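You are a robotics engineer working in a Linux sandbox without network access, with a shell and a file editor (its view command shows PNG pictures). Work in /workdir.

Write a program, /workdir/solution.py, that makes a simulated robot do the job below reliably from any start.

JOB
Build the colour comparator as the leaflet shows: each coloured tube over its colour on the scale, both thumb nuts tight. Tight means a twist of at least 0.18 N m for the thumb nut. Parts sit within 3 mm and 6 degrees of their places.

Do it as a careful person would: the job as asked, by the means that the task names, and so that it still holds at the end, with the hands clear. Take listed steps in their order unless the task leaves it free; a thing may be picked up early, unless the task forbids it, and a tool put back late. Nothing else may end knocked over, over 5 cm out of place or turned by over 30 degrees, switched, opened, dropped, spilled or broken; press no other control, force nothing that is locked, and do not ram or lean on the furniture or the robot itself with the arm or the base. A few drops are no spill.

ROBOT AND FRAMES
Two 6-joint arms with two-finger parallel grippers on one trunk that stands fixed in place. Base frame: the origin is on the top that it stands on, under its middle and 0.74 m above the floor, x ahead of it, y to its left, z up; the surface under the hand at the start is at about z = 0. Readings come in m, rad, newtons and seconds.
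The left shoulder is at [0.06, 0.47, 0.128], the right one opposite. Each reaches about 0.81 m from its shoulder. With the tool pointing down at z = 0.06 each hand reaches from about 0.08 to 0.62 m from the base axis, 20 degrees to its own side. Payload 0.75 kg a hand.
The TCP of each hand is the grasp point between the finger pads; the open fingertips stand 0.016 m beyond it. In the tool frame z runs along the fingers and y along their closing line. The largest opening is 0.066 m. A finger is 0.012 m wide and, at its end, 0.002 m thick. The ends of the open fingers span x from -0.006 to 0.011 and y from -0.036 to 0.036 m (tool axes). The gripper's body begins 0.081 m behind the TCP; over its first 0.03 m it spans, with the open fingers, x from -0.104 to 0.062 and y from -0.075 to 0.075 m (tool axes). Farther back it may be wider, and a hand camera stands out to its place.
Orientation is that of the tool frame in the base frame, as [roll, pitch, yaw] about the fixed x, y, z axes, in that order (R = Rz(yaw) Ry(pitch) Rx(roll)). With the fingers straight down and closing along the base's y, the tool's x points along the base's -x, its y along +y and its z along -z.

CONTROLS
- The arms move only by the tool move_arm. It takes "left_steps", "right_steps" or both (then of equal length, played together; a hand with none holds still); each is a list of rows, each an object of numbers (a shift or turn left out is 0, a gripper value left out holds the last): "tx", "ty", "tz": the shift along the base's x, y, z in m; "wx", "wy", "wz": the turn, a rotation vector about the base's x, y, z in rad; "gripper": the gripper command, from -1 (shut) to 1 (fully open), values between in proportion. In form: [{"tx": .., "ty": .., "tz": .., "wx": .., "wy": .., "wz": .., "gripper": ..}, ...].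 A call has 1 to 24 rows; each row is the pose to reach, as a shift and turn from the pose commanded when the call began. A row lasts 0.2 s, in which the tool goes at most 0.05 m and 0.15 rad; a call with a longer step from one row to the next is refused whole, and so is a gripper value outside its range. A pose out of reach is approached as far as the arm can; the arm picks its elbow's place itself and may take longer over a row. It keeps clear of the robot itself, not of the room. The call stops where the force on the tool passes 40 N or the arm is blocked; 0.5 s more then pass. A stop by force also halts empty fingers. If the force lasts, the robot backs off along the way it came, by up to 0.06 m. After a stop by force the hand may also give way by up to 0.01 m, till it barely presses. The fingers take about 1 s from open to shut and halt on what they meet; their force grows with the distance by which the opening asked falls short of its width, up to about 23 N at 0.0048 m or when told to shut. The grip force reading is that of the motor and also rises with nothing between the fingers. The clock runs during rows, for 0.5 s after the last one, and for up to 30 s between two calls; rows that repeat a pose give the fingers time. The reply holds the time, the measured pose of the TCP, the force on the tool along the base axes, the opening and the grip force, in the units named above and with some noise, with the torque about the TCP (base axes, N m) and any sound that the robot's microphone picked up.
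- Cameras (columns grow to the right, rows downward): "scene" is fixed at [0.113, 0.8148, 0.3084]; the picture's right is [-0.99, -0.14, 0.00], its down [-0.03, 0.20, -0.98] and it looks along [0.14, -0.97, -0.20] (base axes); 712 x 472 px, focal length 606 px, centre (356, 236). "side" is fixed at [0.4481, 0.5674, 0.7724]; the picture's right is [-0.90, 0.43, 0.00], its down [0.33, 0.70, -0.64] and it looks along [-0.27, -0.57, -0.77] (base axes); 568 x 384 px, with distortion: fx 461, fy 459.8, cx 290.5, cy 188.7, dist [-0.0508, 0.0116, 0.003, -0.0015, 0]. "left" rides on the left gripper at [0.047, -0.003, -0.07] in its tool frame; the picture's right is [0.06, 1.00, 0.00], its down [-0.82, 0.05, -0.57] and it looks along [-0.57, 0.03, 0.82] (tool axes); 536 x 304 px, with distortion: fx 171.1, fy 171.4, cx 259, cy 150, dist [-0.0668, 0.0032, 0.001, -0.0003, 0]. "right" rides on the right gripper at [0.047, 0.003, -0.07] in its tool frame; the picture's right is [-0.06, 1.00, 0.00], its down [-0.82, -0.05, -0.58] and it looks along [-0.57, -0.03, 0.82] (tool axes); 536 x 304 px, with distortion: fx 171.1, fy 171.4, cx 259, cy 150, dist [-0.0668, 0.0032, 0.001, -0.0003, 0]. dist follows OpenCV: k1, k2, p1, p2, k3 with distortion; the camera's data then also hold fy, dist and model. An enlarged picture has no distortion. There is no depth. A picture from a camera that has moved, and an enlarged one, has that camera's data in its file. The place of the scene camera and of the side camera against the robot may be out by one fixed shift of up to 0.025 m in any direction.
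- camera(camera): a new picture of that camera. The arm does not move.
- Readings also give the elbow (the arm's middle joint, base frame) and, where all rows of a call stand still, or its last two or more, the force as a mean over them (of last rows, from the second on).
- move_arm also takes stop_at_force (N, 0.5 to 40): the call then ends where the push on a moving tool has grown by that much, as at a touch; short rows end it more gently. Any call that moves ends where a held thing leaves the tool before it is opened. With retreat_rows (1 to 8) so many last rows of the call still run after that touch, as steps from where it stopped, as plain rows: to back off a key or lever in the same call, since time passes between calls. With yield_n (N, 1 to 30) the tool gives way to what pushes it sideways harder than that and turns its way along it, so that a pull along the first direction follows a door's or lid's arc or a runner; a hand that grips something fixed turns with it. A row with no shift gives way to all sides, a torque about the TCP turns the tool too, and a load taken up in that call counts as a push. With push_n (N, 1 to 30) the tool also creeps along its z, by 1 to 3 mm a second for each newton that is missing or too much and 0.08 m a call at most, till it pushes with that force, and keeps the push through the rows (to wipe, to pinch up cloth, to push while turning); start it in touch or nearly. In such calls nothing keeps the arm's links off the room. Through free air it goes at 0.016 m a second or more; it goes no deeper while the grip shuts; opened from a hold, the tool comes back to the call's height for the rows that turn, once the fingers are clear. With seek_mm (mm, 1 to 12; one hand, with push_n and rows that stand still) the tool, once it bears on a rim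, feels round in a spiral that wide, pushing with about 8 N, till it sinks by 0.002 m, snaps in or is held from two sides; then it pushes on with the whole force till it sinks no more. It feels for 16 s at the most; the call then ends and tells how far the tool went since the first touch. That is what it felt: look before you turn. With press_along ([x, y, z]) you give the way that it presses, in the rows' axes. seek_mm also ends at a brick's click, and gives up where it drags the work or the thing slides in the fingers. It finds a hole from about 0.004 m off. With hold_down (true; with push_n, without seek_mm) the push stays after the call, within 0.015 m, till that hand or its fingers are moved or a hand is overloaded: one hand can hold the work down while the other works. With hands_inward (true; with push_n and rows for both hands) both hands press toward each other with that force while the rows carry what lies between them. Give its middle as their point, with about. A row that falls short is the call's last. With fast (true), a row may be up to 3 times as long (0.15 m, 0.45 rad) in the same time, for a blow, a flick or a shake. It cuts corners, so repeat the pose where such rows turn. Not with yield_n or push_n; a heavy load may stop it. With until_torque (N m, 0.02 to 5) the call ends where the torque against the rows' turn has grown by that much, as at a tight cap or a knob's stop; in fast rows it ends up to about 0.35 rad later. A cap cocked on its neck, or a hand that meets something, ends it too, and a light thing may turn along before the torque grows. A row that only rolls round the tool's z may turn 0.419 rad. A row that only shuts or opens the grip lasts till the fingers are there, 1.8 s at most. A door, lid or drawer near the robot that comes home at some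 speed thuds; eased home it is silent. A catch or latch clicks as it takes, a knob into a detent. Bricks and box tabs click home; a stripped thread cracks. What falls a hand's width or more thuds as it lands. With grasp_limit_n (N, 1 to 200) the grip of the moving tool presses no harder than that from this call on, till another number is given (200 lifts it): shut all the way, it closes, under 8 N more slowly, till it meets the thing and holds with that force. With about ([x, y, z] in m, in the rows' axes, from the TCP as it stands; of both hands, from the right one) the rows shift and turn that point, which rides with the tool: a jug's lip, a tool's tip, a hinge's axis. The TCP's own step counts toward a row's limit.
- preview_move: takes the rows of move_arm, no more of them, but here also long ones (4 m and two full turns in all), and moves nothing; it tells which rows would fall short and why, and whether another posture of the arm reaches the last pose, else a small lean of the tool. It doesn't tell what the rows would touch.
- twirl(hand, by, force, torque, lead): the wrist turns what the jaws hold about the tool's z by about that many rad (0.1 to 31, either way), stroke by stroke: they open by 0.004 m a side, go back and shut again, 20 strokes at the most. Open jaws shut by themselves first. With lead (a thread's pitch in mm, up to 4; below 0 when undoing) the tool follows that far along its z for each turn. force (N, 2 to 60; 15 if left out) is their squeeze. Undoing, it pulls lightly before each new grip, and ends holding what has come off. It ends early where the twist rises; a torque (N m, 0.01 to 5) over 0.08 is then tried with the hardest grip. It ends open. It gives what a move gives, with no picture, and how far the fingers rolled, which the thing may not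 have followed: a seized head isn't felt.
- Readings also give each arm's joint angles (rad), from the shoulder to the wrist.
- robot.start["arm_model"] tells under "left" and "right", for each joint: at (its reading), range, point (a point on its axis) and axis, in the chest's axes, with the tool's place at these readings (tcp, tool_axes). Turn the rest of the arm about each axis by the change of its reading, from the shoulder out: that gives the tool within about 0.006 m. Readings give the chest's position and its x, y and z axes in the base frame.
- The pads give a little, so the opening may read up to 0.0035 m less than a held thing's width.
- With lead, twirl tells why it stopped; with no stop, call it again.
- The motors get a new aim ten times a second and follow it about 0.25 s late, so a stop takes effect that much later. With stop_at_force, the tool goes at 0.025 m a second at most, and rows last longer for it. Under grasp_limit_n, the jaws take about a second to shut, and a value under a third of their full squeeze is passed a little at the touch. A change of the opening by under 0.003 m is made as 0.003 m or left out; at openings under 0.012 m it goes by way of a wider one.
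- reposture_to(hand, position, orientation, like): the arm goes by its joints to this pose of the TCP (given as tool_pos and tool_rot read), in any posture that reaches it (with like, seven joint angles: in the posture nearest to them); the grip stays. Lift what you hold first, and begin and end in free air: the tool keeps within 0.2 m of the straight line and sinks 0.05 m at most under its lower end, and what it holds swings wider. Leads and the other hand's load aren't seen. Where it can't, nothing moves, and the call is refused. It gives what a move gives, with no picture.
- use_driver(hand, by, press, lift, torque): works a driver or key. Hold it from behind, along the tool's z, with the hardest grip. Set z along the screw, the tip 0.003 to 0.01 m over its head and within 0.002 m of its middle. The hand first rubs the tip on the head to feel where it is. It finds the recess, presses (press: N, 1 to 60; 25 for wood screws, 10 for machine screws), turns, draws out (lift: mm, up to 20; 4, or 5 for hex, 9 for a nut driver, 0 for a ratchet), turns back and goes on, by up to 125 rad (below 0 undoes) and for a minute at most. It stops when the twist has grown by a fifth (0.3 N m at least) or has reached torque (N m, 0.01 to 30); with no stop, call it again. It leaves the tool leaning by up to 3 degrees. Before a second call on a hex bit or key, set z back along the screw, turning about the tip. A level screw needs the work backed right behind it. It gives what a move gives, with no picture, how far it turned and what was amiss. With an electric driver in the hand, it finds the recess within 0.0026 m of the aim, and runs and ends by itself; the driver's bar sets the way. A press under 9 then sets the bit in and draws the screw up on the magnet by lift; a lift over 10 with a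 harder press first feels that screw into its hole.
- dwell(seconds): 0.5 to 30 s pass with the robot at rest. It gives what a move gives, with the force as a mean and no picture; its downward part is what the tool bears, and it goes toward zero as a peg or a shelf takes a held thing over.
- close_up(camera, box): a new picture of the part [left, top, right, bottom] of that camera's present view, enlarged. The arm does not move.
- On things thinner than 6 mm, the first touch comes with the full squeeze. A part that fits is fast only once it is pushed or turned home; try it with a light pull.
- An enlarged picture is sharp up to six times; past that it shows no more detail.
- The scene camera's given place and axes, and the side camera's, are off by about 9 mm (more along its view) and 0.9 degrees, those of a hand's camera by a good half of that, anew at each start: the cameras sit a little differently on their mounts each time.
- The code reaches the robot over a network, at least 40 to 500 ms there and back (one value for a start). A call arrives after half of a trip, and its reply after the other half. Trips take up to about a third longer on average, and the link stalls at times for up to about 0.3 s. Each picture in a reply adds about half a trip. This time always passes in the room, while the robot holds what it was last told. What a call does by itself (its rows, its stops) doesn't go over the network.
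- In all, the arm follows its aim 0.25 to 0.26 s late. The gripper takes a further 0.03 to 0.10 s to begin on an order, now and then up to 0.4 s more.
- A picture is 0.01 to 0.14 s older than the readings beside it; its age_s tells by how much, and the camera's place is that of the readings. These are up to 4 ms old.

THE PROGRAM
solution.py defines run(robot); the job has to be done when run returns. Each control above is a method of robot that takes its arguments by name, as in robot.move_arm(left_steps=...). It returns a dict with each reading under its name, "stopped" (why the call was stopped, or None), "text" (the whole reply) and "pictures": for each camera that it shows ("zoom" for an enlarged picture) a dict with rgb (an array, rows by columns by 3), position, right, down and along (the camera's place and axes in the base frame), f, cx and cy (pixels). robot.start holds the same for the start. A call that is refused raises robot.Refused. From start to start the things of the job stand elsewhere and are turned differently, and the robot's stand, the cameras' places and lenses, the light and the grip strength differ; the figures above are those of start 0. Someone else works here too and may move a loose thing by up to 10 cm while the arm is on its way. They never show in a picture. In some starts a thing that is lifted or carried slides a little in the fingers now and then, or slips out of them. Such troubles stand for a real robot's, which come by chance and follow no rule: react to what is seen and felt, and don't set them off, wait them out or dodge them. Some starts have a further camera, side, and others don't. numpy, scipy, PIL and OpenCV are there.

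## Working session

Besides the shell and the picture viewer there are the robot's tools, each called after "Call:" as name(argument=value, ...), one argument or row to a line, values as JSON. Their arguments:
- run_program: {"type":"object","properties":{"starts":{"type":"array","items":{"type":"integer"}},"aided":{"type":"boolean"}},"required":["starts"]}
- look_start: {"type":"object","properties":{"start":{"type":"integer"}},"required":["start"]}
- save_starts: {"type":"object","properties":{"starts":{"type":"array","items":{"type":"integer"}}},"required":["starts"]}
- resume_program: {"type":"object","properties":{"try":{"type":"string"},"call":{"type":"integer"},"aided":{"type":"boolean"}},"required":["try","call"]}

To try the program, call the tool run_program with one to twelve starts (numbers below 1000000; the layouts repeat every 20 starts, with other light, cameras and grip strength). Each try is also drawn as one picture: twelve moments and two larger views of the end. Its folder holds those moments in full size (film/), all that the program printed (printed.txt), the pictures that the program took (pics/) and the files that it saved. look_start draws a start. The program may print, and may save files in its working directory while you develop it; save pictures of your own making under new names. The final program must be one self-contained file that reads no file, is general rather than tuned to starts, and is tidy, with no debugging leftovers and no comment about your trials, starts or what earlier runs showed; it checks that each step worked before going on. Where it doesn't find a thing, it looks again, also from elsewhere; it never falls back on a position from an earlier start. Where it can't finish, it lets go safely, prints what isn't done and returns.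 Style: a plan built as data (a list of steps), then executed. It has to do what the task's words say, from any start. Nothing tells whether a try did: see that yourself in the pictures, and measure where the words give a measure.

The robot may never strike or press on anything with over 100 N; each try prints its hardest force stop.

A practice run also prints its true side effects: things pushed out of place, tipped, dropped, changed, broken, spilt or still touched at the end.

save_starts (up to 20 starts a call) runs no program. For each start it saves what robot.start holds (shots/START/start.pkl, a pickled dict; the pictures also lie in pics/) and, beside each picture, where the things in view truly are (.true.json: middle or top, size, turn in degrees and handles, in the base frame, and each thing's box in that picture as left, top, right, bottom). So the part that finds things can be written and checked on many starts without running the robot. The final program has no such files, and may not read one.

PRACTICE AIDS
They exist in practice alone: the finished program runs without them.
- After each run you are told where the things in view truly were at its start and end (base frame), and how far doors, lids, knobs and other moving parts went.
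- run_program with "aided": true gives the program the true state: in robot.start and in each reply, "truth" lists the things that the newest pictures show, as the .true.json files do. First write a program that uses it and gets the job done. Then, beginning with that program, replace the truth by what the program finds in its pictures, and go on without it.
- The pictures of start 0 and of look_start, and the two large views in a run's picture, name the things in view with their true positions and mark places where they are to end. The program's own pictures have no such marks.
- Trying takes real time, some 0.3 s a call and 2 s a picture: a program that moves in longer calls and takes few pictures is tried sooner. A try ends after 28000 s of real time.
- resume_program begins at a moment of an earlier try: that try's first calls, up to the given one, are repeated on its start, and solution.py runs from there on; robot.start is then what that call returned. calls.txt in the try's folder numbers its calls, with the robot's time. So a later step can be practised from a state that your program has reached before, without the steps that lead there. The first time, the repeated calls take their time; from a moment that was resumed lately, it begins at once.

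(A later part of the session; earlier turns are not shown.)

View /workdir/runs/002_start1/pics/000_scene.png

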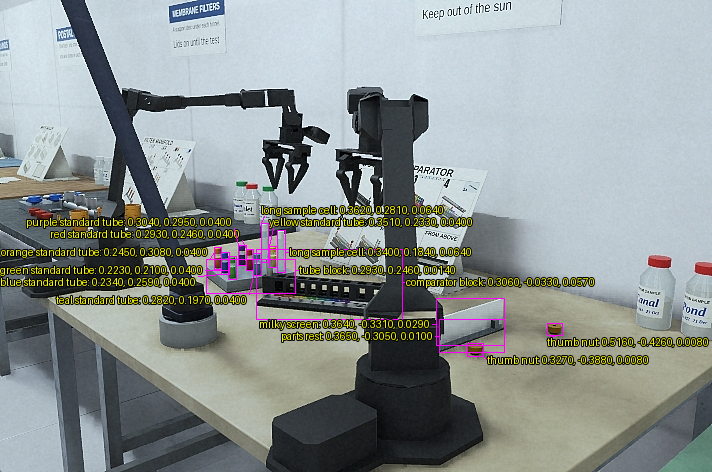

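View /workdir/shots/0/pics/000_side.png

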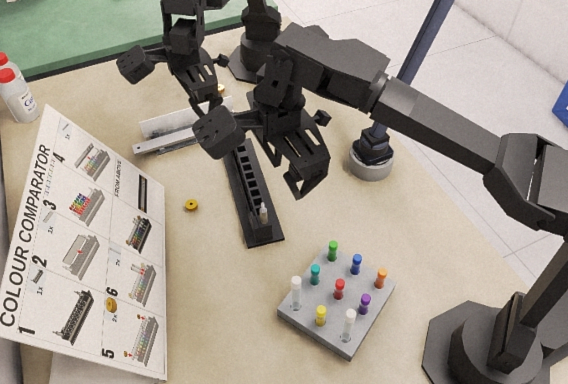

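```bash
cd /workdir; cat > lay.py <<'E'
import json,glob,pickle,numpy as np
for s in range(20):
    d=pickle.load(open(f'shots/{s}/start.pkl','rb'))
    T={}
    for f in glob.glob(f'shots/{s}/pics/*.true.json'):
        for t in json.load(open(f))['things']:
            T[(t['name'],tuple(t['centre']))]=t
    print('==',s,list(d['pictures']), 'scene',d['pictures']['scene']['position'],d['pictures']['scene']['f'],d['pictures']['scene']['rgb'].shape, 'hand',d['pictures']['left']['f'],d['pictures']['left']['rgb'].shape, 'shoulder',d['arm_model']['left']['point'][1],d['chest position'])
    for k,t in sorted(T.items()):
        if 'standard' in k[0] and 'red' not in k[0]: continue
        print('   ',t['name'],t['centre'],t['size'],t['yaw'],t['foot_top_z'],[ (a,t[a]) for a in t if a not in('name','centre','size','yaw','foot_top_z','box','tilt')])
E
python3 lay.py
```

```text
== 0 ['scene', 'right', 'left', 'side'] scene [0.113  0.8148 0.3084] 606.2 (472, 712, 3) hand 171.1 (304, 536, 3) shoulder [0.06, 0.47, 0.0] [-0.0, -0.0001, 0.1281]
    comparator block [0.275, -0.053, 0.057] [0.3, 0.076, 0.114] -99.0 [0.0, 0.115] []
    leaflet [0.59, 0.042, 0.133] [0.42, 0.193, 0.265] -105.0 [0.0, 0.265] []
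    long sample cell [0.259, 0.337, 0.064] [0.016, 0.016, 0.118] -60.0 [0.005, 0.123] []
    long sample cell [0.309, 0.251, 0.064] [0.016, 0.016, 0.118] -60.0 [0.005, 0.123] []
    milky screen [0.331, -0.308, 0.029] [0.23, 0.003, 0.05] 179.0 [0.004, 0.054] []
    red standard tube [0.232, 0.264, 0.04] [0.016, 0.016, 0.07] -60.0 [0.005, 0.075] []
    thumb nut [0.219, -0.402, 0.008] [0.026, 0.026, 0.015] 1.0 [0.0, 0.015] []
    thumb nut [0.404, -0.057, 0.008] [0.026, 0.026, 0.015] 106.0 [0.0, 0.015] []
    top bar [0.331, -0.26, 0.018] [0.294, 0.03, 0.008] 179.0 [0.014, 0.022] []
    tube block [0.232, 0.264, 0.014] [0.15, 0.164, 0.027] -60.0 [0.0, 0.027] []
== 1 ['scene', 'right', 'left', 'side'] scene [-0.5378 -1.014   0.4251] 648.4 (472, 712, 3) hand 171.1 (304, 536, 3) shoulder [0.06, 0.47, 0.0] [0.0, 0.0001, 0.1282]
    comparator block [0.306, -0.033, 0.057] [0.3, 0.076, 0.114] -59.0 [0.0, 0.115] []
    long sample cell [0.34, 0.184, 0.064] [0.016, 0.016, 0.118] -103.0 [0.005, 0.123] []
    long sample cell [0.362, 0.281, 0.064] [0.016, 0.016, 0.118] -103.0 [0.005, 0.123] []
    milky screen [0.364, -0.331, 0.029] [0.23, 0.003, 0.05] 177.0 [0.004, 0.054] []
    parts rest [0.365, -0.305, 0.01] [0.2, 0.085, 0.02] 177.0 [0.0, 0.02] []
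    red standard tube [0.293, 0.246, 0.04] [0.016, 0.016, 0.07] -103.0 [0.005, 0.075] []
    thumb nut [0.327, -0.388, 0.008] [0.026, 0.026, 0.015] -12.0 [0.0, 0.015] []
    thumb nut [0.516, -0.426, 0.008] [0.026, 0.026, 0.015] 24.0 [0.0, 0.015] []
    top bar [0.366, -0.283, 0.018] [0.294, 0.03, 0.008] 177.0 [0.014, 0.022] []
    tube block [0.293, 0.246, 0.014] [0.15, 0.164, 0.027] -103.0 [0.0, 0.027] []
== 2 ['scene', 'right', 'left', 'side'] scene [0.1922 0.7649 0.4315] 614.0 (472, 712, 3) hand 171.1 (304, 536, 3) shoulder [0.06, 0.47, 0.0] [-0.0, 0.0001, 0.1279]
    comparator block [0.239, -0.06, 0.057] [0.3, 0.076, 0.114] 46.0 [0.0, 0.115] []
    long sample cell [0.357, 0.187, 0.064] [0.016, 0.016, 0.118] -96.0 [0.005, 0.123] []
    long sample cell [0.368, 0.286, 0.064] [0.016, 0.016, 0.118] -96.0 [0.005, 0.123] []
    milky screen [0.297, -0.278, 0.029] [0.23, 0.003, 0.05] -179.0 [0.004, 0.054] []
    parts rest [0.296, -0.253, 0.01] [0.2, 0.085, 0.02] -179.0 [0.0, 0.02] []
    red standard tube [0.303, 0.243, 0.04] [0.016, 0.016, 0.07] -96.0 [0.005, 0.075] []
    thumb nut [0.215, -0.348, 0.008] [0.026, 0.026, 0.015] 56.0 [0.0, 0.015] []
    thumb nut [0.305, -0.343, 0.008] [0.026, 0.026, 0.015] -146.0 [0.0, 0.015] []
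    top bar [0.296, -0.23, 0.018] [0.294, 0.03, 0.008] -179.0 [0.014, 0.022] []
    tube block [0.303, 0.243, 0.014] [0.15, 0.164, 0.027] -96.0 [0.0, 0.027] []
== 3 ['scene', 'right', 'left', 'side'] scene [-0.3244  0.6132  0.5299] 648.4 (472, 712, 3) hand 171.1 (304, 536, 3) shoulder [0.06, 0.47, 0.0] [0.0001, -0.0001, 0.1281]
    comparator block [0.279, -0.042, 0.057] [0.3, 0.076, 0.114] -118.0 [0.0, 0.115] []
    long sample cell [0.229, 0.185, 0.064] [0.016, 0.016, 0.118] -124.0 [0.005, 0.123] []
    long sample cell [0.285, 0.268, 0.064] [0.016, 0.016, 0.118] -124.0 [0.005, 0.123] []
    milky screen [0.313, -0.281, 0.029] [0.23, 0.003, 0.05] 179.0 [0.004, 0.054] []
    parts rest [0.313, -0.256, 0.01] [0.2, 0.085, 0.02] 179.0 [0.0, 0.02] []
    red standard tube [0.207, 0.26, 0.04] [0.016, 0.016, 0.07] -124.0 [0.005, 0.075] []
    thumb nut [0.201, -0.353, 0.008] [0.026, 0.026, 0.015] -160.0 [0.0, 0.015] []
    thumb nut [0.452, -0.443, 0.008] [0.026, 0.026, 0.015] -168.0 [0.0, 0.015] []
    top bar [0.313, -0.233, 0.018] [0.294, 0.03, 0.008] 179.0 [0.014, 0.022] []
    tube block [0.207, 0.26, 0.014] [0.15, 0.164, 0.027] -124.0 [0.0, 0.027] []
== 4 ['scene', 'right', 'left', 'side'] scene [0.1955 0.7416 0.3457] 648.4 (472, 712, 3) hand 171.1 (304, 536, 3) shoulder [0.06, 0.47, 0.0] [0.0001, 0.0001, 0.128]
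    comparator block [0.222, -0.105, 0.057] [0.3, 0.076, 0.114] -81.0 [0.0, 0.115] []
    long sample cell [0.402, 0.12, 0.064] [0.016, 0.016, 0.118] -104.0 [0.005, 0.123] []
    long sample cell [0.426, 0.217, 0.064] [0.016, 0.016, 0.118] -104.0 [0.005, 0.123] []
    milky screen [0.38, -0.343, 0.029] [0.23, 0.003, 0.05] 180.0 [0.004, 0.054] []
    parts rest [0.38, -0.318, 0.01] [0.2, 0.085, 0.02] 180.0 [0.0, 0.02] []
    red standard tube [0.356, 0.183, 0.04] [0.016, 0.016, 0.07] -104.0 [0.005, 0.075] []
    thumb nut [0.16, -0.342, 0.008] [0.026, 0.026, 0.015] -84.0 [0.0, 0.015] []
    thumb nut [0.385, -0.221, 0.008] [0.026, 0.026, 0.015] -113.0 [0.0, 0.015] []
    top bar [0.38, -0.295, 0.018] [0.294, 0.03, 0.008] 180.0 [0.014, 0.022] []
    tube block [0.356, 0.183, 0.014] [0.15, 0.164, 0.027] -104.0 [0.0, 0.027] []
== 5 ['scene', 'right', 'left', 'side'] scene [-0.2588  1.0928  0.4506] 648.4 (472, 712, 3) hand 171.1 (304, 536, 3) shoulder [0.06, 0.47, 0.0] [0.0001, -0.0002, 0.128]
    comparator block [0.323, 0.108, 0.057] [0.3, 0.076, 0.114] -127.0 [0.0, 0.115] []
    long sample cell [0.421, 0.432, 0.064] [0.016, 0.016, 0.118] -84.0 [0.005, 0.123] []
    long sample cell [0.432, 0.332, 0.064] [0.016, 0.016, 0.118] -84.0 [0.005, 0.123] []
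    milky screen [0.341, -0.205, 0.029] [0.23, 0.003, 0.05] -180.0 [0.004, 0.054] []
    parts rest [0.341, -0.18, 0.01] [0.2, 0.085, 0.02] -180.0 [0.0, 0.02] []
    red standard tube [0.367, 0.375, 0.04] [0.016, 0.016, 0.07] -84.0 [0.005, 0.075] []
    thumb nut [0.414, -0.364, 0.008] [0.026, 0.026, 0.015] 14.0 [0.0, 0.015] []
    thumb nut [0.426, -0.075, 0.008] [0.026, 0.026, 0.015] 170.0 [0.0, 0.015] []
    top bar [0.341, -0.157, 0.018] [0.294, 0.03, 0.008] -180.0 [0.014, 0.022] []
    tube block [0.367, 0.375, 0.014] [0.15, 0.164, 0.027] -84.0 [0.0, 0.027] []
== 6 ['scene', 'right', 'left', 'side'] scene [0.1371 0.7684 0.4896] 600.6 (472, 712, 3) hand 171.1 (304, 536, 3) shoulder [0.06, 0.47, 0.0] [0.0001, -0.0, 0.1281]
    comparator block [0.426, 0.161, 0.057] [0.3, 0.076, 0.114] -90.0 [0.0, 0.115] []
    long sample cell [0.303, 0.147, 0.064] [0.016, 0.016, 0.118] -109.0 [0.005, 0.123] []
    long sample cell [0.336, 0.241, 0.064] [0.016, 0.016, 0.118] -109.0 [0.005, 0.123] []
    milky screen [0.252, -0.119, 0.029] [0.23, 0.003, 0.05] -158.0 [0.004, 0.054] []
    parts rest [0.243, -0.096, 0.01] [0.2, 0.085, 0.02] -158.0 [0.0, 0.02] []
    red standard tube [0.263, 0.214, 0.04] [0.016, 0.016, 0.07] -109.0 [0.005, 0.075] []
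    thumb nut [0.196, -0.21, 0.008] [0.026, 0.026, 0.015] -132.0 [0.0, 0.015] []
    thumb nut [0.241, -0.289, 0.008] [0.026, 0.026, 0.015] 47.0 [0.0, 0.015] []
    top bar [0.234, -0.075, 0.018] [0.294, 0.03, 0.008] -158.0 [0.014, 0.022] []
    tube block [0.263, 0.214, 0.014] [0.15, 0.164, 0.027] -109.0 [0.0, 0.027] []
== 7 ['scene', 'right', 'left', 'side'] scene [-0.277   0.571   0.5081] 648.4 (472, 712, 3) hand 171.1 (304, 536, 3) shoulder [0.06, 0.47, 0.0] [0.0003, -0.0001, 0.1278]
    comparator block [0.207, 0.013, 0.057] [0.3, 0.076, 0.114] -134.0 [0.0, 0.115] []
    leaflet [0.567, 0.063, 0.133] [0.42, 0.193, 0.265] -88.0 [0.0, 0.265] []
    long sample cell [0.296, 0.337, 0.064] [0.016, 0.016, 0.118] -74.0 [0.005, 0.123] []
    long sample cell [0.324, 0.241, 0.064] [0.016, 0.016, 0.118] -74.0 [0.005, 0.123] []
    milky screen [0.262, -0.331, 0.029] [0.23, 0.003, 0.05] 166.0 [0.004, 0.054] []
    red standard tube [0.253, 0.272, 0.04] [0.016, 0.016, 0.07] -74.0 [0.005, 0.075] []
    thumb nut [0.26, -0.414, 0.008] [0.026, 0.026, 0.015] 142.0 [0.0, 0.015] []
    thumb nut [0.281, -0.16, 0.008] [0.026, 0.026, 0.015] 101.0 [0.0, 0.015] []
    top bar [0.274, -0.284, 0.018] [0.294, 0.03, 0.008] 166.0 [0.014, 0.022] []
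    tube block [0.253, 0.272, 0.014] [0.15, 0.164, 0.027] -74.0 [0.0, 0.027] []
== 8 ['scene', 'right', 'left', 'side'] scene [0.341  1.0928 0.6854] 648.4 (472, 712, 3) hand 171.1 (304, 536, 3) shoulder [0.06, 0.47, 0.0] [0.0, 0.0, 0.1282]
    comparator block [0.33, -0.034, 0.057] [0.3, 0.076, 0.114] -30.0 [0.0, 0.115] []
    leaflet [0.641, 0.066, 0.133] [0.42, 0.193, 0.265] -90.0 [0.0, 0.265] []
    long sample cell [0.279, 0.215, 0.064] [0.016, 0.016, 0.118] -113.0 [0.005, 0.123] []
    long sample cell [0.319, 0.307, 0.064] [0.016, 0.016, 0.118] -113.0 [0.005, 0.123] []
    milky screen [0.335, -0.319, 0.029] [0.23, 0.003, 0.05] -171.0 [0.004, 0.054] []
    red standard tube [0.244, 0.284, 0.04] [0.016, 0.016, 0.07] -113.0 [0.005, 0.075] []
    thumb nut [0.203, -0.422, 0.008] [0.026, 0.026, 0.015] 16.0 [0.0, 0.015] []
    thumb nut [0.449, -0.406, 0.008] [0.026, 0.026, 0.015] 88.0 [0.0, 0.015] []
    top bar [0.328, -0.272, 0.018] [0.294, 0.03, 0.008] -171.0 [0.014, 0.022] []
    tube block [0.244, 0.284, 0.014] [0.15, 0.164, 0.027] -113.0 [0.0, 0.027] []
== 9 ['scene', 'right', 'left', 'side'] scene [-0.2371  0.6372  0.5079] 625.6 (472, 712, 3) hand 171.1 (304, 536, 3) shoulder [0.06, 0.47, 0.0] [0.0001, -0.0, 0.128]
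    comparator block [0.193, -0.062, 0.057] [0.3, 0.076, 0.114] -93.0 [0.0, 0.115] []
    leaflet [0.502, -0.038, 0.133] [0.42, 0.193, 0.265] -98.0 [0.0, 0.265] []
    long sample cell [0.207, 0.283, 0.064] [0.016, 0.016, 0.118] -85.0 [0.005, 0.123] []
    long sample cell [0.216, 0.184, 0.064] [0.016, 0.016, 0.118] -85.0 [0.005, 0.123] []
    milky screen [0.204, -0.362, 0.029] [0.23, 0.003, 0.05] 169.0 [0.004, 0.054] []
    red standard tube [0.152, 0.228, 0.04] [0.016, 0.016, 0.07] -85.0 [0.005, 0.075] []
    thumb nut [0.102, -0.179, 0.008] [0.026, 0.026, 0.015] -46.0 [0.0, 0.015] []
    thumb nut [0.308, -0.041, 0.008] [0.026, 0.026, 0.015] -39.0 [0.0, 0.015] []
    top bar [0.213, -0.315, 0.018] [0.294, 0.03, 0.008] 169.0 [0.014, 0.022] []
    tube block [0.152, 0.228, 0.014] [0.15, 0.164, 0.027] -85.0 [0.0, 0.027] []
== 10 ['scene', 'right', 'left', 'side'] scene [0.0407 1.1746 0.4467] 648.4 (472, 712, 3) hand 171.1 (304, 536, 3) shoulder [0.06, 0.47, 0.0] [0.0, 0.0, 0.128]
    comparator block [0.218, 0.058, 0.057] [0.3, 0.076, 0.114] 132.0 [0.0, 0.115] []
    long sample cell [0.407, 0.408, 0.064] [0.016, 0.016, 0.118] -90.0 [0.005, 0.123] []
    long sample cell [0.408, 0.308, 0.064] [0.016, 0.016, 0.118] -90.0 [0.005, 0.123] []
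    milky screen [0.325, -0.196, 0.029] [0.23, 0.003, 0.05] 164.0 [0.004, 0.054] []
    red standard tube [0.347, 0.357, 0.04] [0.016, 0.016, 0.07] -90.0 [0.005, 0.075] []
    sample bottle [0.698, -0.43, 0.068] [0.062, 0.062, 0.135] -105.0 [0.0, 0.135] []
    thumb nut [0.158, -0.37, 0.008] [0.026, 0.026, 0.015] -41.0 [0.0, 0.015] []
    thumb nut [0.325, -0.28, 0.008] [0.026, 0.026, 0.015] -66.0 [0.0, 0.015] []
    top bar [0.339, -0.15, 0.018] [0.294, 0.03, 0.008] 164.0 [0.014, 0.022] []
    tube block [0.347, 0.357, 0.014] [0.15, 0.164, 0.027] -90.0 [0.0, 0.027] []
== 11 ['scene', 'right', 'left', 'side'] scene [-0.6928  0.6268  0.5691] 648.4 (472, 712, 3) hand 171.1 (304, 536, 3) shoulder [0.06, 0.47, 0.0] [0.0, -0.0001, 0.1277]
    comparator block [0.277, -0.033, 0.057] [0.3, 0.076, 0.114] 70.0 [0.0, 0.115] []
    leaflet [0.51, 0.012, 0.133] [0.42, 0.193, 0.265] -85.0 [0.0, 0.265] []
    long sample cell [0.293, 0.286, 0.064] [0.016, 0.016, 0.118] -88.0 [0.005, 0.123] []
    long sample cell [0.297, 0.187, 0.064] [0.016, 0.016, 0.118] -88.0 [0.005, 0.123] []
    milky screen [0.285, -0.331, 0.029] [0.23, 0.003, 0.05] -179.0 [0.004, 0.054] []
    red standard tube [0.235, 0.234, 0.04] [0.016, 0.016, 0.07] -88.0 [0.005, 0.075] []
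    thumb nut [0.119, -0.148, 0.008] [0.026, 0.026, 0.015] 43.0 [0.0, 0.015] []
    thumb nut [0.201, -0.487, 0.008] [0.026, 0.026, 0.015] 179.0 [0.0, 0.015] []
    top bar [0.285, -0.283, 0.018] [0.294, 0.03, 0.008] -179.0 [0.014, 0.022] []
    tube block [0.235, 0.234, 0.014] [0.15, 0.164, 0.027] -88.0 [0.0, 0.027] []
== 12 ['scene', 'right', 'left', 'side'] scene [-0.354   0.5906  0.437 ] 648.4 (472, 712, 3) hand 171.1 (304, 536, 3) shoulder [0.06, 0.47, 0.0] [0.0, -0.0002, 0.1282]
    comparator block [0.232, -0.045, 0.057] [0.3, 0.076, 0.114] -87.0 [0.0, 0.115] []
    leaflet [0.517, 0.065, 0.133] [0.42, 0.193, 0.265] -84.0 [0.0, 0.265] []
    long sample cell [0.331, 0.167, 0.064] [0.016, 0.016, 0.118] -99.0 [0.005, 0.123] []
    long sample cell [0.347, 0.266, 0.064] [0.016, 0.016, 0.118] -99.0 [0.005, 0.123] []
    milky screen [0.175, -0.304, 0.029] [0.23, 0.003, 0.05] 176.0 [0.004, 0.054] []
    red standard tube [0.28, 0.226, 0.04] [0.016, 0.016, 0.07] -99.0 [0.005, 0.075] []
    thumb nut [0.032, -0.136, 0.008] [0.026, 0.026, 0.015] -56.0 [0.0, 0.015] []
    thumb nut [0.153, -0.134, 0.008] [0.026, 0.026, 0.015] -24.0 [0.0, 0.015] []
    top bar [0.178, -0.256, 0.018] [0.294, 0.03, 0.008] 176.0 [0.014, 0.022] []
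    tube block [0.28, 0.226, 0.014] [0.15, 0.164, 0.027] -99.0 [0.0, 0.027] []
== 13 ['scene', 'right', 'left', 'side'] scene [ 0.0735 -0.8249  0.3422] 648.4 (472, 712, 3) hand 171.1 (304, 536, 3) shoulder [0.06, 0.47, 0.0] [0.0, 0.0001, 0.128]
    comparator block [0.288, -0.038, 0.057] [0.3, 0.076, 0.114] 178.0 [0.0, 0.115] []
    long sample cell [0.449, 0.271, 0.064] [0.016, 0.016, 0.118] -61.0 [0.005, 0.123] []
    long sample cell [0.498, 0.184, 0.064] [0.016, 0.016, 0.118] -61.0 [0.005, 0.123] []
    milky screen [0.365, -0.351, 0.029] [0.23, 0.003, 0.05] 173.0 [0.004, 0.054] []
    parts rest [0.369, -0.326, 0.01] [0.2, 0.085, 0.02] 173.0 [0.0, 0.02] []
    red standard tube [0.421, 0.198, 0.04] [0.016, 0.016, 0.07] -61.0 [0.005, 0.075] []
    thumb nut [0.331, -0.14, 0.008] [0.026, 0.026, 0.015] 31.0 [0.0, 0.015] []
    thumb nut [0.39, -0.154, 0.008] [0.026, 0.026, 0.015] -121.0 [0.0, 0.015] []
    top bar [0.371, -0.303, 0.018] [0.294, 0.03, 0.008] 173.0 [0.014, 0.022] []
    tube block [0.421, 0.198, 0.014] [0.15, 0.164, 0.027] -61.0 [0.0, 0.027] []
== 14 ['scene', 'right', 'left', 'side'] scene [0.0592 0.8317 0.4409] 628.3 (472, 712, 3) hand 171.1 (304, 536, 3) shoulder [0.06, 0.47, 0.0] [0.0001, -0.0, 0.128]
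    comparator block [0.253, 0.009, 0.057] [0.3, 0.076, 0.114] 85.0 [0.0, 0.115] []
    leaflet [0.473, -0.034, 0.133] [0.42, 0.193, 0.265] -97.0 [0.0, 0.265] []
    long sample cell [0.25, 0.212, 0.064] [0.016, 0.016, 0.118] -121.0 [0.005, 0.123] []
    long sample cell [0.301, 0.298, 0.064] [0.016, 0.016, 0.118] -121.0 [0.005, 0.123] []
    milky screen [0.185, -0.271, 0.029] [0.23, 0.003, 0.05] 176.0 [0.004, 0.054] []
    red standard tube [0.224, 0.286, 0.04] [0.016, 0.016, 0.07] -121.0 [0.005, 0.075] []
    thumb nut [0.195, -0.336, 0.008] [0.026, 0.026, 0.015] 20.0 [0.0, 0.015] []
    thumb nut [0.357, -0.38, 0.008] [0.026, 0.026, 0.015] -134.0 [0.0, 0.015] []
    top bar [0.189, -0.223, 0.018] [0.294, 0.03, 0.008] 176.0 [0.014, 0.022] []
    tube block [0.224, 0.286, 0.014] [0.15, 0.164, 0.027] -121.0 [0.0, 0.027] []
== 15 ['scene', 'right', 'left', 'side'] scene [ 0.127  -0.8301  0.4067] 578.9 (472, 712, 3) hand 171.1 (304, 536, 3) shoulder [0.06, 0.47, 0.0] [-0.0, -0.0001, 0.1281]
    comparator block [0.227, 0.019, 0.057] [0.3, 0.076, 0.114] 133.0 [0.0, 0.115] []
    long sample cell [0.5, 0.371, 0.064] [0.016, 0.016, 0.118] -79.0 [0.005, 0.123] []
    long sample cell [0.519, 0.272, 0.064] [0.016, 0.016, 0.118] -79.0 [0.005, 0.123] []
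    milky screen [0.341, -0.282, 0.029] [0.23, 0.003, 0.05] -161.0 [0.004, 0.054] []
    parts rest [0.333, -0.258, 0.01] [0.2, 0.085, 0.02] -161.0 [0.0, 0.02] []
    red standard tube [0.451, 0.31, 0.04] [0.016, 0.016, 0.07] -79.0 [0.005, 0.075] []
    thumb nut [0.285, -0.374, 0.008] [0.026, 0.026, 0.015] -143.0 [0.0, 0.015] []
    thumb nut [0.422, 0.002, 0.008] [0.026, 0.026, 0.015] 162.0 [0.0, 0.015] []
    top bar [0.325, -0.237, 0.018] [0.294, 0.03, 0.008] -161.0 [0.014, 0.022] []
    tube block [0.451, 0.31, 0.014] [0.15, 0.164, 0.027] -79.0 [0.0, 0.027] []
== 16 ['scene', 'right', 'left', 'side'] scene [0.1838 0.7308 0.3865] 619.8 (472, 712, 3) hand 171.1 (304, 536, 3) shoulder [0.06, 0.47, 0.0] [-0.0001, 0.0001, 0.1279]
    comparator block [0.278, -0.032, 0.057] [0.3, 0.076, 0.114] 108.0 [0.0, 0.115] []
    long sample cell [0.355, 0.271, 0.064] [0.016, 0.016, 0.118] -89.0 [0.005, 0.123] []
    long sample cell [0.357, 0.171, 0.064] [0.016, 0.016, 0.118] -89.0 [0.005, 0.123] []
    milky screen [0.304, -0.358, 0.029] [0.23, 0.003, 0.05] 174.0 [0.004, 0.054] []
    parts rest [0.307, -0.332, 0.01] [0.2, 0.085, 0.02] 174.0 [0.0, 0.02] []
    red standard tube [0.296, 0.22, 0.04] [0.016, 0.016, 0.07] -89.0 [0.005, 0.075] []
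    thumb nut [0.4, -0.116, 0.008] [0.026, 0.026, 0.015] 84.0 [0.0, 0.015] []
    thumb nut [0.464, -0.177, 0.008] [0.026, 0.026, 0.015] -105.0 [0.0, 0.015] []
    top bar [0.309, -0.31, 0.018] [0.294, 0.03, 0.008] 174.0 [0.014, 0.022] []
    tube block [0.296, 0.22, 0.014] [0.15, 0.164, 0.027] -89.0 [0.0, 0.027] []
== 17 ['scene', 'right', 'left', 'side'] scene [-0.2881 -1.5277  0.6597] 648.4 (472, 712, 3) hand 171.1 (304, 536, 3) shoulder [0.06, 0.47, 0.0] [-0.0, -0.0001, 0.128]
    comparator block [0.308, 0.032, 0.057] [0.3, 0.076, 0.114] -63.0 [0.0, 0.115] []
    leaflet [0.547, -0.077, 0.133] [0.42, 0.193, 0.265] -90.0 [0.0, 0.265] []
    long sample cell [0.288, 0.23, 0.064] [0.016, 0.016, 0.118] -96.0 [0.005, 0.123] []
    long sample cell [0.298, 0.329, 0.064] [0.016, 0.016, 0.118] -96.0 [0.005, 0.123] []
    milky screen [0.247, -0.26, 0.029] [0.23, 0.003, 0.05] -180.0 [0.004, 0.054] []
    parts rest [0.247, -0.234, 0.01] [0.2, 0.085, 0.02] -180.0 [0.0, 0.02] []
    red standard tube [0.233, 0.285, 0.04] [0.016, 0.016, 0.07] -96.0 [0.005, 0.075] []
    thumb nut [0.243, -0.313, 0.008] [0.026, 0.026, 0.015] -163.0 [0.0, 0.015] []
    thumb nut [0.254, -0.428, 0.008] [0.026, 0.026, 0.015] -117.0 [0.0, 0.015] []
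    top bar [0.246, -0.212, 0.018] [0.294, 0.03, 0.008] -180.0 [0.014, 0.022] []
== 18 ['scene', 'right', 'left', 'side'] scene [-0.8037  0.829   0.6219] 648.4 (472, 712, 3) hand 171.1 (304, 536, 3) shoulder [0.06, 0.47, 0.0] [-0.0, -0.0001, 0.128]
    comparator block [0.142, 0.0, 0.057] [0.3, 0.076, 0.114] -92.0 [0.0, 0.115] []
    long sample cell [0.146, 0.314, 0.064] [0.016, 0.016, 0.118] -88.0 [0.005, 0.123] []
    long sample cell [0.149, 0.214, 0.064] [0.016, 0.016, 0.118] -88.0 [0.005, 0.123] []
    milky screen [0.181, -0.292, 0.029] [0.23, 0.003, 0.05] -180.0 [0.004, 0.054] []
    red standard tube [0.088, 0.263, 0.04] [0.016, 0.016, 0.07] -88.0 [0.005, 0.075] []
    sample bottle [0.548, -0.48, 0.068] [0.062, 0.062, 0.135] -105.0 [0.0, 0.135] []
    sample bottle [0.56, -0.56, 0.068] [0.062, 0.062, 0.135] -104.0 [0.0, 0.135] []
    thumb nut [0.243, -0.021, 0.008] [0.026, 0.026, 0.015] -27.0 [0.0, 0.015] []
    thumb nut [0.25, -0.152, 0.008] [0.026, 0.026, 0.015] -141.0 [0.0, 0.015] []
    top bar [0.181, -0.244, 0.018] [0.294, 0.03, 0.008] -180.0 [0.014, 0.022] []
== 19 ['scene', 'right', 'left', 'side'] scene [-0.183   0.9632  0.5572] 648.4 (472, 712, 3) hand 171.1 (304, 536, 3) shoulder [0.06, 0.47, 0.0] [0.0, -0.0, 0.1282]
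    comparator block [0.258, -0.063, 0.057] [0.3, 0.076, 0.114] -168.0 [0.0, 0.115] []
    long sample cell [0.37, 0.17, 0.064] [0.016, 0.016, 0.118] -92.0 [0.005, 0.123] []
    long sample cell [0.374, 0.27, 0.064] [0.016, 0.016, 0.118] -92.0 [0.005, 0.123] []
    milky screen [0.299, -0.354, 0.029] [0.23, 0.003, 0.05] 175.0 [0.004, 0.054] []
    parts rest [0.301, -0.328, 0.01] [0.2, 0.085, 0.02] 175.0 [0.0, 0.02] []
    red standard tube [0.312, 0.221, 0.04] [0.016, 0.016, 0.07] -92.0 [0.005, 0.075] []
    thumb nut [0.229, -0.235, 0.008] [0.026, 0.026, 0.015] -151.0 [0.0, 0.015] []
    thumb nut [0.489, -0.018, 0.008] [0.026, 0.026, 0.015] -43.0 [0.0, 0.015] []
    top bar [0.304, -0.306, 0.018] [0.294, 0.03, 0.008] 175.0 [0.014, 0.022] []
    tube block [0.312, 0.221, 0.014] [0.15, 0.164, 0.027] -92.0 [0.0, 0.027] []
```

```bash
cd /workdir; cat > mont.py <<'E'
import sys,cv2,numpy as np
def mont(files,out,cols=3,w=640,labels=True):
    ims=[]
    for f in files:
        im=cv2.imread(f) if isinstance(f,str) else f
        if im is None: continue
        im=cv2.resize(im,(w,int(im.shape[0]*w/im.shape[1])),interpolation=cv2.INTER_AREA if im.shape[1]>w else cv2.INTER_CUBIC)
        if labels and isinstance(f,str): cv2.putText(im,f[-32:],(4,14),0,0.45,(0,0,255),1)
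        ims.append(im)
    h=max(i.shape[0] for i in ims)
    rows=(len(ims)+cols-1)//cols
    M=np.zeros((rows*h,cols*w,3),np.uint8)
    for k,i in enumerate(ims): M[k//cols*h:k//cols*h+i.shape[0],k%cols*w:k%cols*w+w]=i
    cv2.imwrite(out,M)
if __name__=='__main__':
    mont(sys.argv[4:],sys.argv[1],int(sys.argv[2]),int(sys.argv[3]))
E
mkdir -p v; python3 mont.py v/a.png 3 660 shots/{2,3,4,5,6,7,8,9,10}/pics/000_scene.png
```

```text
(no output)
```

View /workdir/v/a.png

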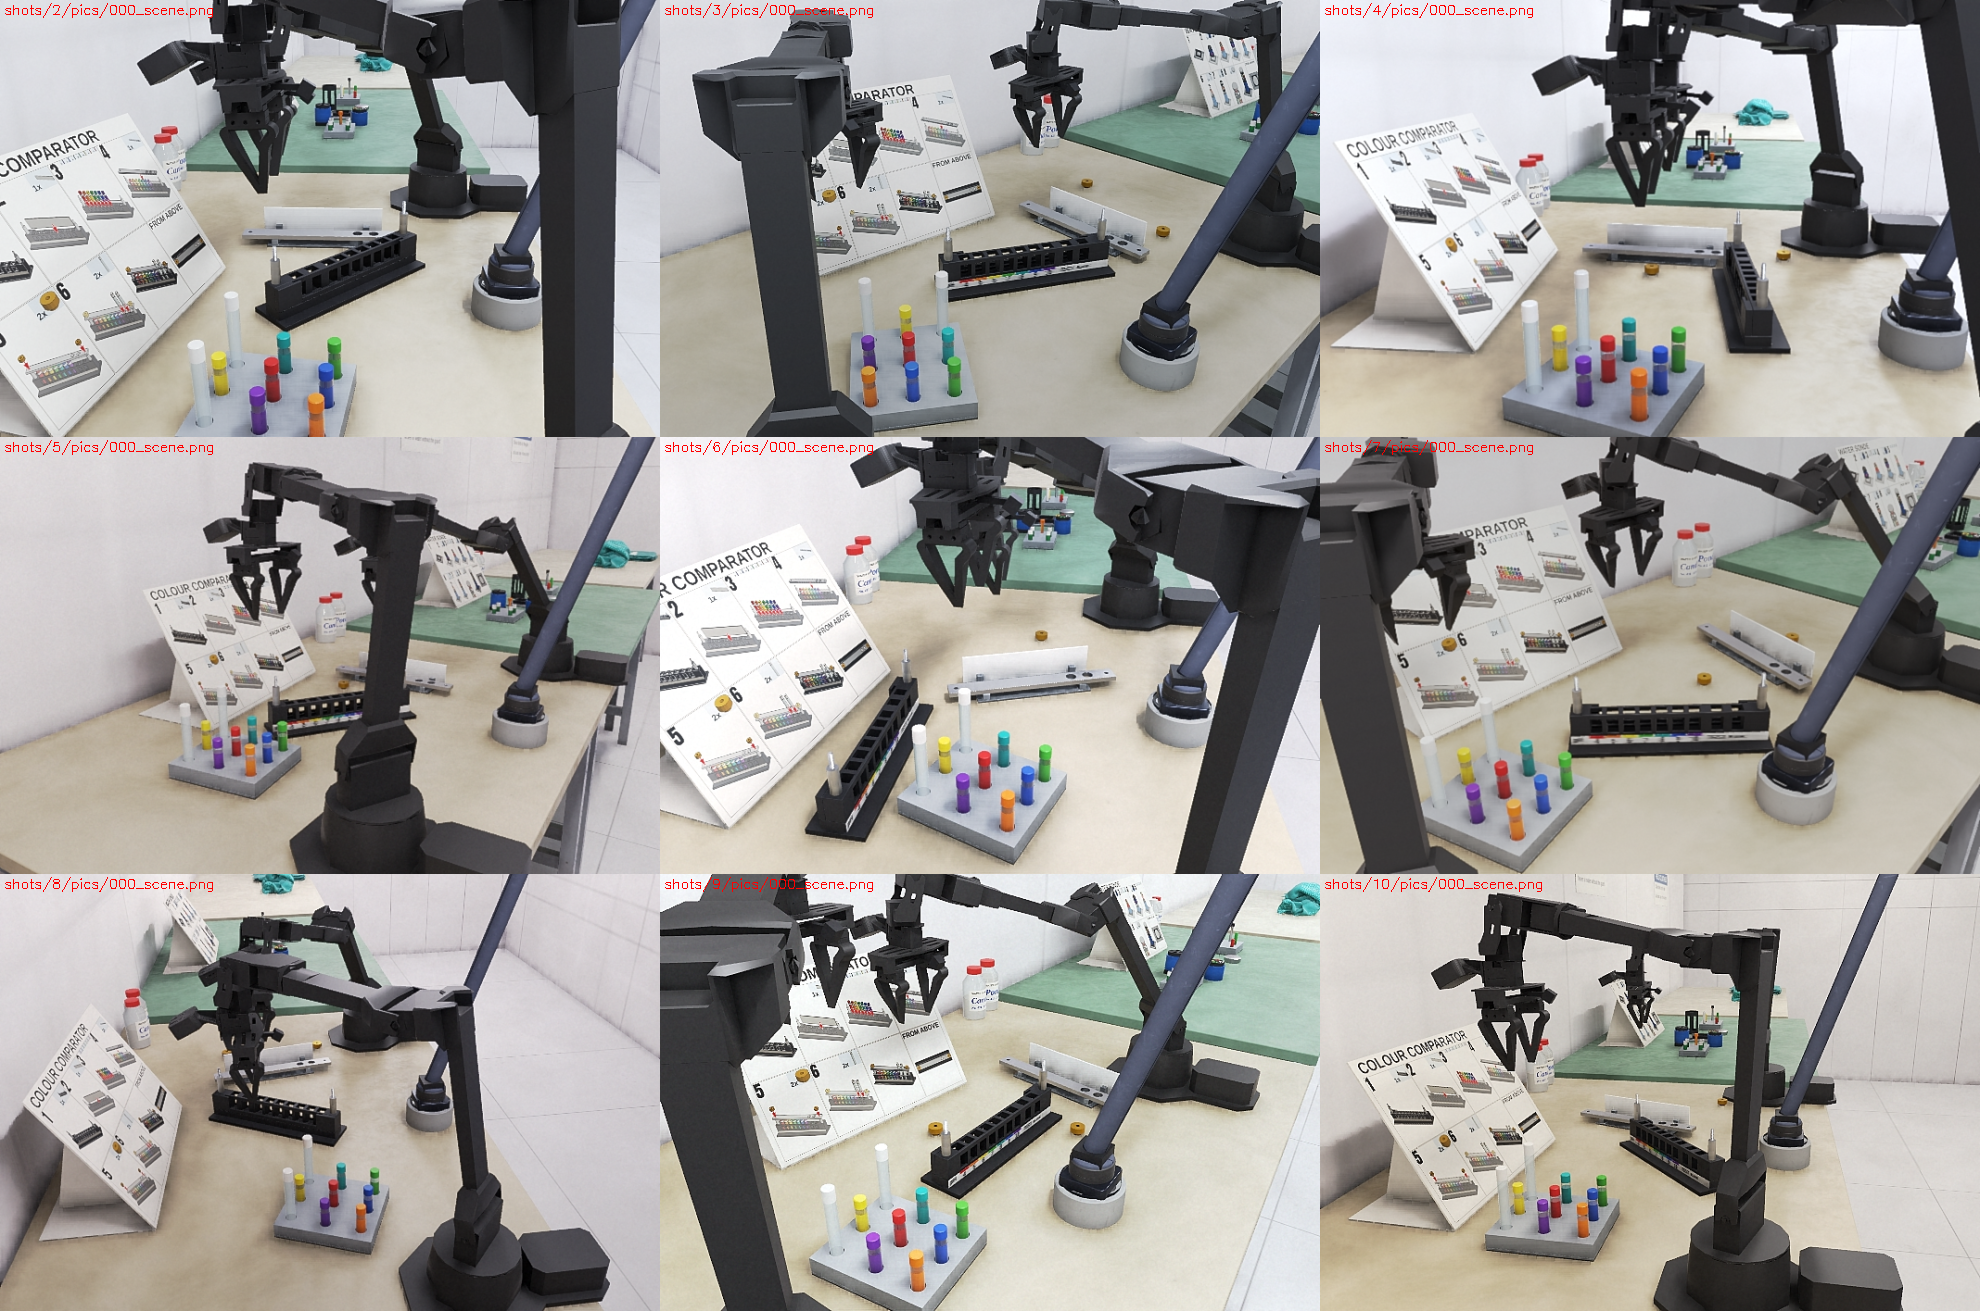

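```bash
cd /workdir; cat > solution.py <<'E'
import numpy as np, cv2
def save(n,r,k='zoom'):
    p=r['pictures'][k]; cv2.imwrite(n+'.png',p['rgb'][:,:,::-1])
    print(n,{a:(b if a!='rgb' else b.shape) for a,b in p.items()}, r['t'])
def run(robot):
    print([m for m in dir(robot) if not m.startswith('_')])
    r=robot.move_arm(left_steps=[dict(ty=0.03*i,tz=0.005*i) for i in range(1,8)],right_steps=[dict(ty=-0.03*i,tz=0.015*i) for i in range(1,8)])
    print(r['text'],list(r['pictures']))
    r=robot.camera(camera='scene'); save('s',r,'scene'); print(r['text'])
    r=robot.close_up(camera='scene',box=[100,80,360,320]); save('z0',r); print(r['text'])
    r=robot.close_up(camera='scene',box=[100,100,240,210]); save('z1',r)
    r=robot.close_up(camera='scene',box=[220,80,360,200]); save('z2',r)
    r=robot.close_up(camera='scene',box=[100,200,240,320]); save('z3',r)
    r=robot.close_up(camera='scene',box=[220,180,360,290]); save('z4',r)
    r=robot.close_up(camera='scene',box=[270,190,470,360]); save('z5',r)
    r=robot.close_up(camera='scene',box=[350,170,500,270]); save('z6',r)
    r=robot.close_up(camera='scene',box=[150,280,370,460]); save('z7',r)
E
```

```text
(no output)
```

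Call:
run_program(
  starts=[9],
  aided=true,
)

```text
start 9: the program crashed; ended at 2 s after 2 calls; force stops 0; side effects: none; picture: runs/003_start9/film.png
truly, at the start (base frame, m): comparator block middle [0.193, -0.062, 0.057], turned -93.0 degrees; red standard tube middle [0.152, 0.228, 0.04], turned -85.0 degrees; orange standard tube middle [0.088, 0.272, 0.04], turned -85.0 degrees; yellow standard tube middle [0.212, 0.233, 0.04], turned -85.0 degrees; green standard tube middle [0.097, 0.173, 0.04], turned -85.0 degrees; teal standard tube middle [0.157, 0.178, 0.04], turned -85.0 degrees; blue standard tube middle [0.092, 0.222, 0.04], turned -85.0 degrees; purple standard tube middle [0.148, 0.278, 0.04], turned -85.0 degrees; long sample cell middle [0.207, 0.283, 0.064], turned -85.0 degrees; long sample cell middle [0.216, 0.184, 0.064], turned -85.0 degrees; milky screen middle [0.204, -0.362, 0.029], turned 169.0 degrees; top bar middle [0.213, -0.315, 0.018], turned 169.0 degrees; thumb nut middle [0.102, -0.179, 0.008], turned -46.0 degrees; thumb nut middle [0.308, -0.041, 0.008], turned -39.0 degrees; leaflet middle [0.502, -0.038, 0.133], turned -98.0 degrees; tube block middle [0.152, 0.228, 0.014], turned -85.0 degrees
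truly, at the end (base frame, m): comparator block middle [0.193, -0.062, 0.057], turned -93.0 degrees; red standard tube middle [0.152, 0.228, 0.04], turned -85.0 degrees; orange standard tube middle [0.088, 0.272, 0.04], turned -85.0 degrees; yellow standard tube middle [0.212, 0.233, 0.04], turned -85.0 degrees; green standard tube middle [0.097, 0.173, 0.04], turned -85.0 degrees; teal standard tube middle [0.157, 0.178, 0.04], turned -85.0 degrees; blue standard tube middle [0.092, 0.222, 0.04], turned -85.0 degrees; purple standard tube middle [0.148, 0.278, 0.04], turned -85.0 degrees; long sample cell middle [0.207, 0.283, 0.064], turned -85.0 degrees; long sample cell middle [0.216, 0.184, 0.064], turned -85.0 degrees; milky screen middle [0.204, -0.362, 0.029], turned 169.0 degrees; top bar middle [0.213, -0.315, 0.018], turned 169.0 degrees; thumb nut middle [0.102, -0.179, 0.008], turned -46.0 degrees; thumb nut middle [0.308, -0.041, 0.008], turned -39.0 degrees; leaflet middle [0.502, -0.038, 0.133], turned -98.0 degrees; parts rest middle [0.209, -0.337, 0.01], turned 169.0 degrees
['Refused', 'start']
t: 2.1
left_tool_pos: [0.2776, 0.4319, 0.3529]
left_tool_rot: [3.14, -0.009, 3.14]
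left_ft_force: [3.6, -0.8, 2.8]
left_moment: [0.03, -0.23, 0.05]
left_finger_gap: 0.066
left_grasp_force: 0.0
left_joint angles: [0.173, -0.363, 0.0, 1.511, 0.0, 2.004, 0.171]
left_elbow: [0.01, 0.4789, 0.43]
right_tool_pos: [0.3532, -0.2582, 0.3298]
right_tool_rot: [-3.135, -0.016, -3.14]
right_ft_force: [7.7, 6.0, 4.6]
right_moment: [0.09, -0.2, -0.03]
right_finger_gap: 0.066
right_grasp_force: 0.0
right_joint angles: [0.623, 0.087, 0.0, 1.117, 0.003, 1.955, 0.623]
right_elbow: [0.129, -0.42, 0.422]
left joints allow a turn about the tool's z of: [3.142, -2.793]
right joints allow a turn about the tool's z of: [2.443, -3.665]
chest position: [0.0001, -0.0, 0.128]
chest axes: [[1.0, 0.0, 0.0], [0.0, 1.0, 0.0], [0.0, 0.0, 1.0]] []
Traceback (most recent call last):
  File "solution.py", line 9, in run
    r=robot.camera(camera='scene'); save('s',r,'scene'); print(r['text'])
                                    ~~~~^^^^^^^^^^^^^^^
  File "solution.py", line 4, in save
    print(n,{a:(b if a!='rgb' else b.shape) for a,b in p.items()}, r['t'])
                                                                   ~^^^^^
KeyError: 't'
```

```bash
cd /workdir; sed -i "s/, r\['t'\])/, list(r))/" solution.py; sed -i "s/print(r\['text'\],list(r\['pictures'\]))/print(list(r))/" solution.py
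```

```text
(no output)
```

Call:
run_program(
  starts=[9],
)

```text
start 9: the program ran to its end; ended at 4 s after 10 calls; force stops 0; side effects: none; picture: runs/004_start9/film.png
truly, at the start (base frame, m): comparator block middle [0.193, -0.062, 0.057], turned -93.0 degrees; red standard tube middle [0.152, 0.228, 0.04], turned -85.0 degrees; orange standard tube middle [0.088, 0.272, 0.04], turned -85.0 degrees; yellow standard tube middle [0.212, 0.233, 0.04], turned -85.0 degrees; green standard tube middle [0.097, 0.173, 0.04], turned -85.0 degrees; teal standard tube middle [0.157, 0.178, 0.04], turned -85.0 degrees; blue standard tube middle [0.092, 0.222, 0.04], turned -85.0 degrees; purple standard tube middle [0.148, 0.278, 0.04], turned -85.0 degrees; long sample cell middle [0.207, 0.283, 0.064], turned -85.0 degrees; long sample cell middle [0.216, 0.184, 0.064], turned -85.0 degrees; milky screen middle [0.204, -0.362, 0.029], turned 169.0 degrees; top bar middle [0.213, -0.315, 0.018], turned 169.0 degrees; thumb nut middle [0.102, -0.179, 0.008], turned -46.0 degrees; thumb nut middle [0.308, -0.041, 0.008], turned -39.0 degrees; leaflet middle [0.502, -0.038, 0.133], turned -98.0 degrees; tube block middle [0.152, 0.228, 0.014], turned -85.0 degrees
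truly, at the end (base frame, m): comparator block middle [0.193, -0.062, 0.057], turned -93.0 degrees; red standard tube middle [0.152, 0.228, 0.04], turned -85.0 degrees; orange standard tube middle [0.088, 0.272, 0.04], turned -85.0 degrees; yellow standard tube middle [0.212, 0.233, 0.04], turned -85.0 degrees; green standard tube middle [0.097, 0.173, 0.04], turned -85.0 degrees; teal standard tube middle [0.157, 0.178, 0.04], turned -85.0 degrees; blue standard tube middle [0.092, 0.222, 0.04], turned -85.0 degrees; purple standard tube middle [0.148, 0.278, 0.04], turned -85.0 degrees; long sample cell middle [0.207, 0.283, 0.064], turned -85.0 degrees; long sample cell middle [0.216, 0.184, 0.064], turned -85.0 degrees; milky screen middle [0.204, -0.362, 0.029], turned 169.0 degrees; top bar middle [0.213, -0.315, 0.018], turned 169.0 degrees; thumb nut middle [0.102, -0.179, 0.008], turned -46.0 degrees; thumb nut middle [0.308, -0.041, 0.008], turned -39.0 degrees; leaflet middle [0.502, -0.038, 0.133], turned -98.0 degrees; parts rest middle [0.209, -0.337, 0.01], turned 169.0 degrees
as an f, cx and cy of its own', 'pictures']
1.97 times; it has an f, cx and cy of its own
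z1 {'position': array([-0.2371,  0.6372,  0.5079]), 'right': array([-0.8407, -0.5416,  0.    ]), 'down': array([-0.2457,  0.3813, -0.8912]), 'along': array([ 0.4827, -0.7492, -0.4536]), 'f': 2684.4, 'cx': 1154.1, 'cy': 583.6, 'age_s': 0.063, 'rgb': (472, 712, 3)} ['stopped', 'text', '4.29 times; it has an f, cx and cy of its own', 'pictures']
z2 {'position': array([-0.2371,  0.6372,  0.5079]), 'right': array([-0.8407, -0.5416,  0.    ]), 'down': array([-0.2457,  0.3813, -0.8912]), 'along': array([ 0.4827, -0.7492, -0.4536]), 'f': 2460.7, 'cx': 615.6, 'cy': 613.6, 'age_s': 0.075, 'rgb': (472, 712, 3)} ['stopped', 'text', '3.93 times; it has an f, cx and cy of its own', 'pictures']
z3 {'position': array([-0.2371,  0.6372,  0.5079]), 'right': array([-0.8407, -0.5416,  0.    ]), 'down': array([-0.2457,  0.3813, -0.8912]), 'along': array([ 0.4827, -0.7492, -0.4536]), 'f': 2460.7, 'cx': 1087.6, 'cy': 141.6, 'age_s': 0.074, 'rgb': (472, 712, 3)} ['stopped', 'text', '3.93 times; it has an f, cx and cy of its own', 'pictures']
z4 {'position': array([-0.2371,  0.6372,  0.5079]), 'right': array([-0.8407, -0.5416,  0.    ]), 'down': array([-0.2457,  0.3813, -0.8912]), 'along': array([ 0.4827, -0.7492, -0.4536]), 'f': 2684.4, 'cx': 639.2, 'cy': 240.3, 'age_s': 0.103, 'rgb': (472, 712, 3)} ['stopped', 'text', '4.29 times; it has an f, cx and cy of its own', 'pictures']
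z5 {'position': array([-0.2371,  0.6372,  0.5079]), 'right': array([-0.8407, -0.5416,  0.    ]), 'down': array([-0.2457,  0.3813, -0.8912]), 'along': array([ 0.4827, -0.7492, -0.4536]), 'f': 1737.0, 'cx': 317.1, 'cy': 127.7, 'age_s': 0.075, 'rgb': (472, 712, 3)} ['stopped', 'text', '2.78 times; it has an f, cx and cy of its own', 'pictures']
z6 {'position': array([-0.2371,  0.6372,  0.5079]), 'right': array([-0.8407, -0.5416,  0.    ]), 'down': array([-0.2457,  0.3813, -0.8912]), 'along': array([ 0.4827, -0.7492, -0.4536]), 'f': 2952.9, 'cx': 30.3, 'cy': 311.5, 'age_s': 0.114, 'rgb': (472, 712, 3)} ['stopped', 'text', '4.72 times; it has an f, cx and cy of its own', 'pictures']
z7 {'position': array([-0.2371,  0.6372,  0.5079]), 'right': array([-0.8407, -0.5416,  0.    ]), 'down': array([-0.2457,  0.3813, -0.8912]), 'along': array([ 0.4827, -0.7492, -0.4536]), 'f': 1640.5, 'cx': 607.7, 'cy': -115.4, 'age_s': 0.066, 'rgb': (472, 712, 3)} ['stopped', 'text', '2.62 times; it has an f, cx and cy of its own', 'pictures']
```

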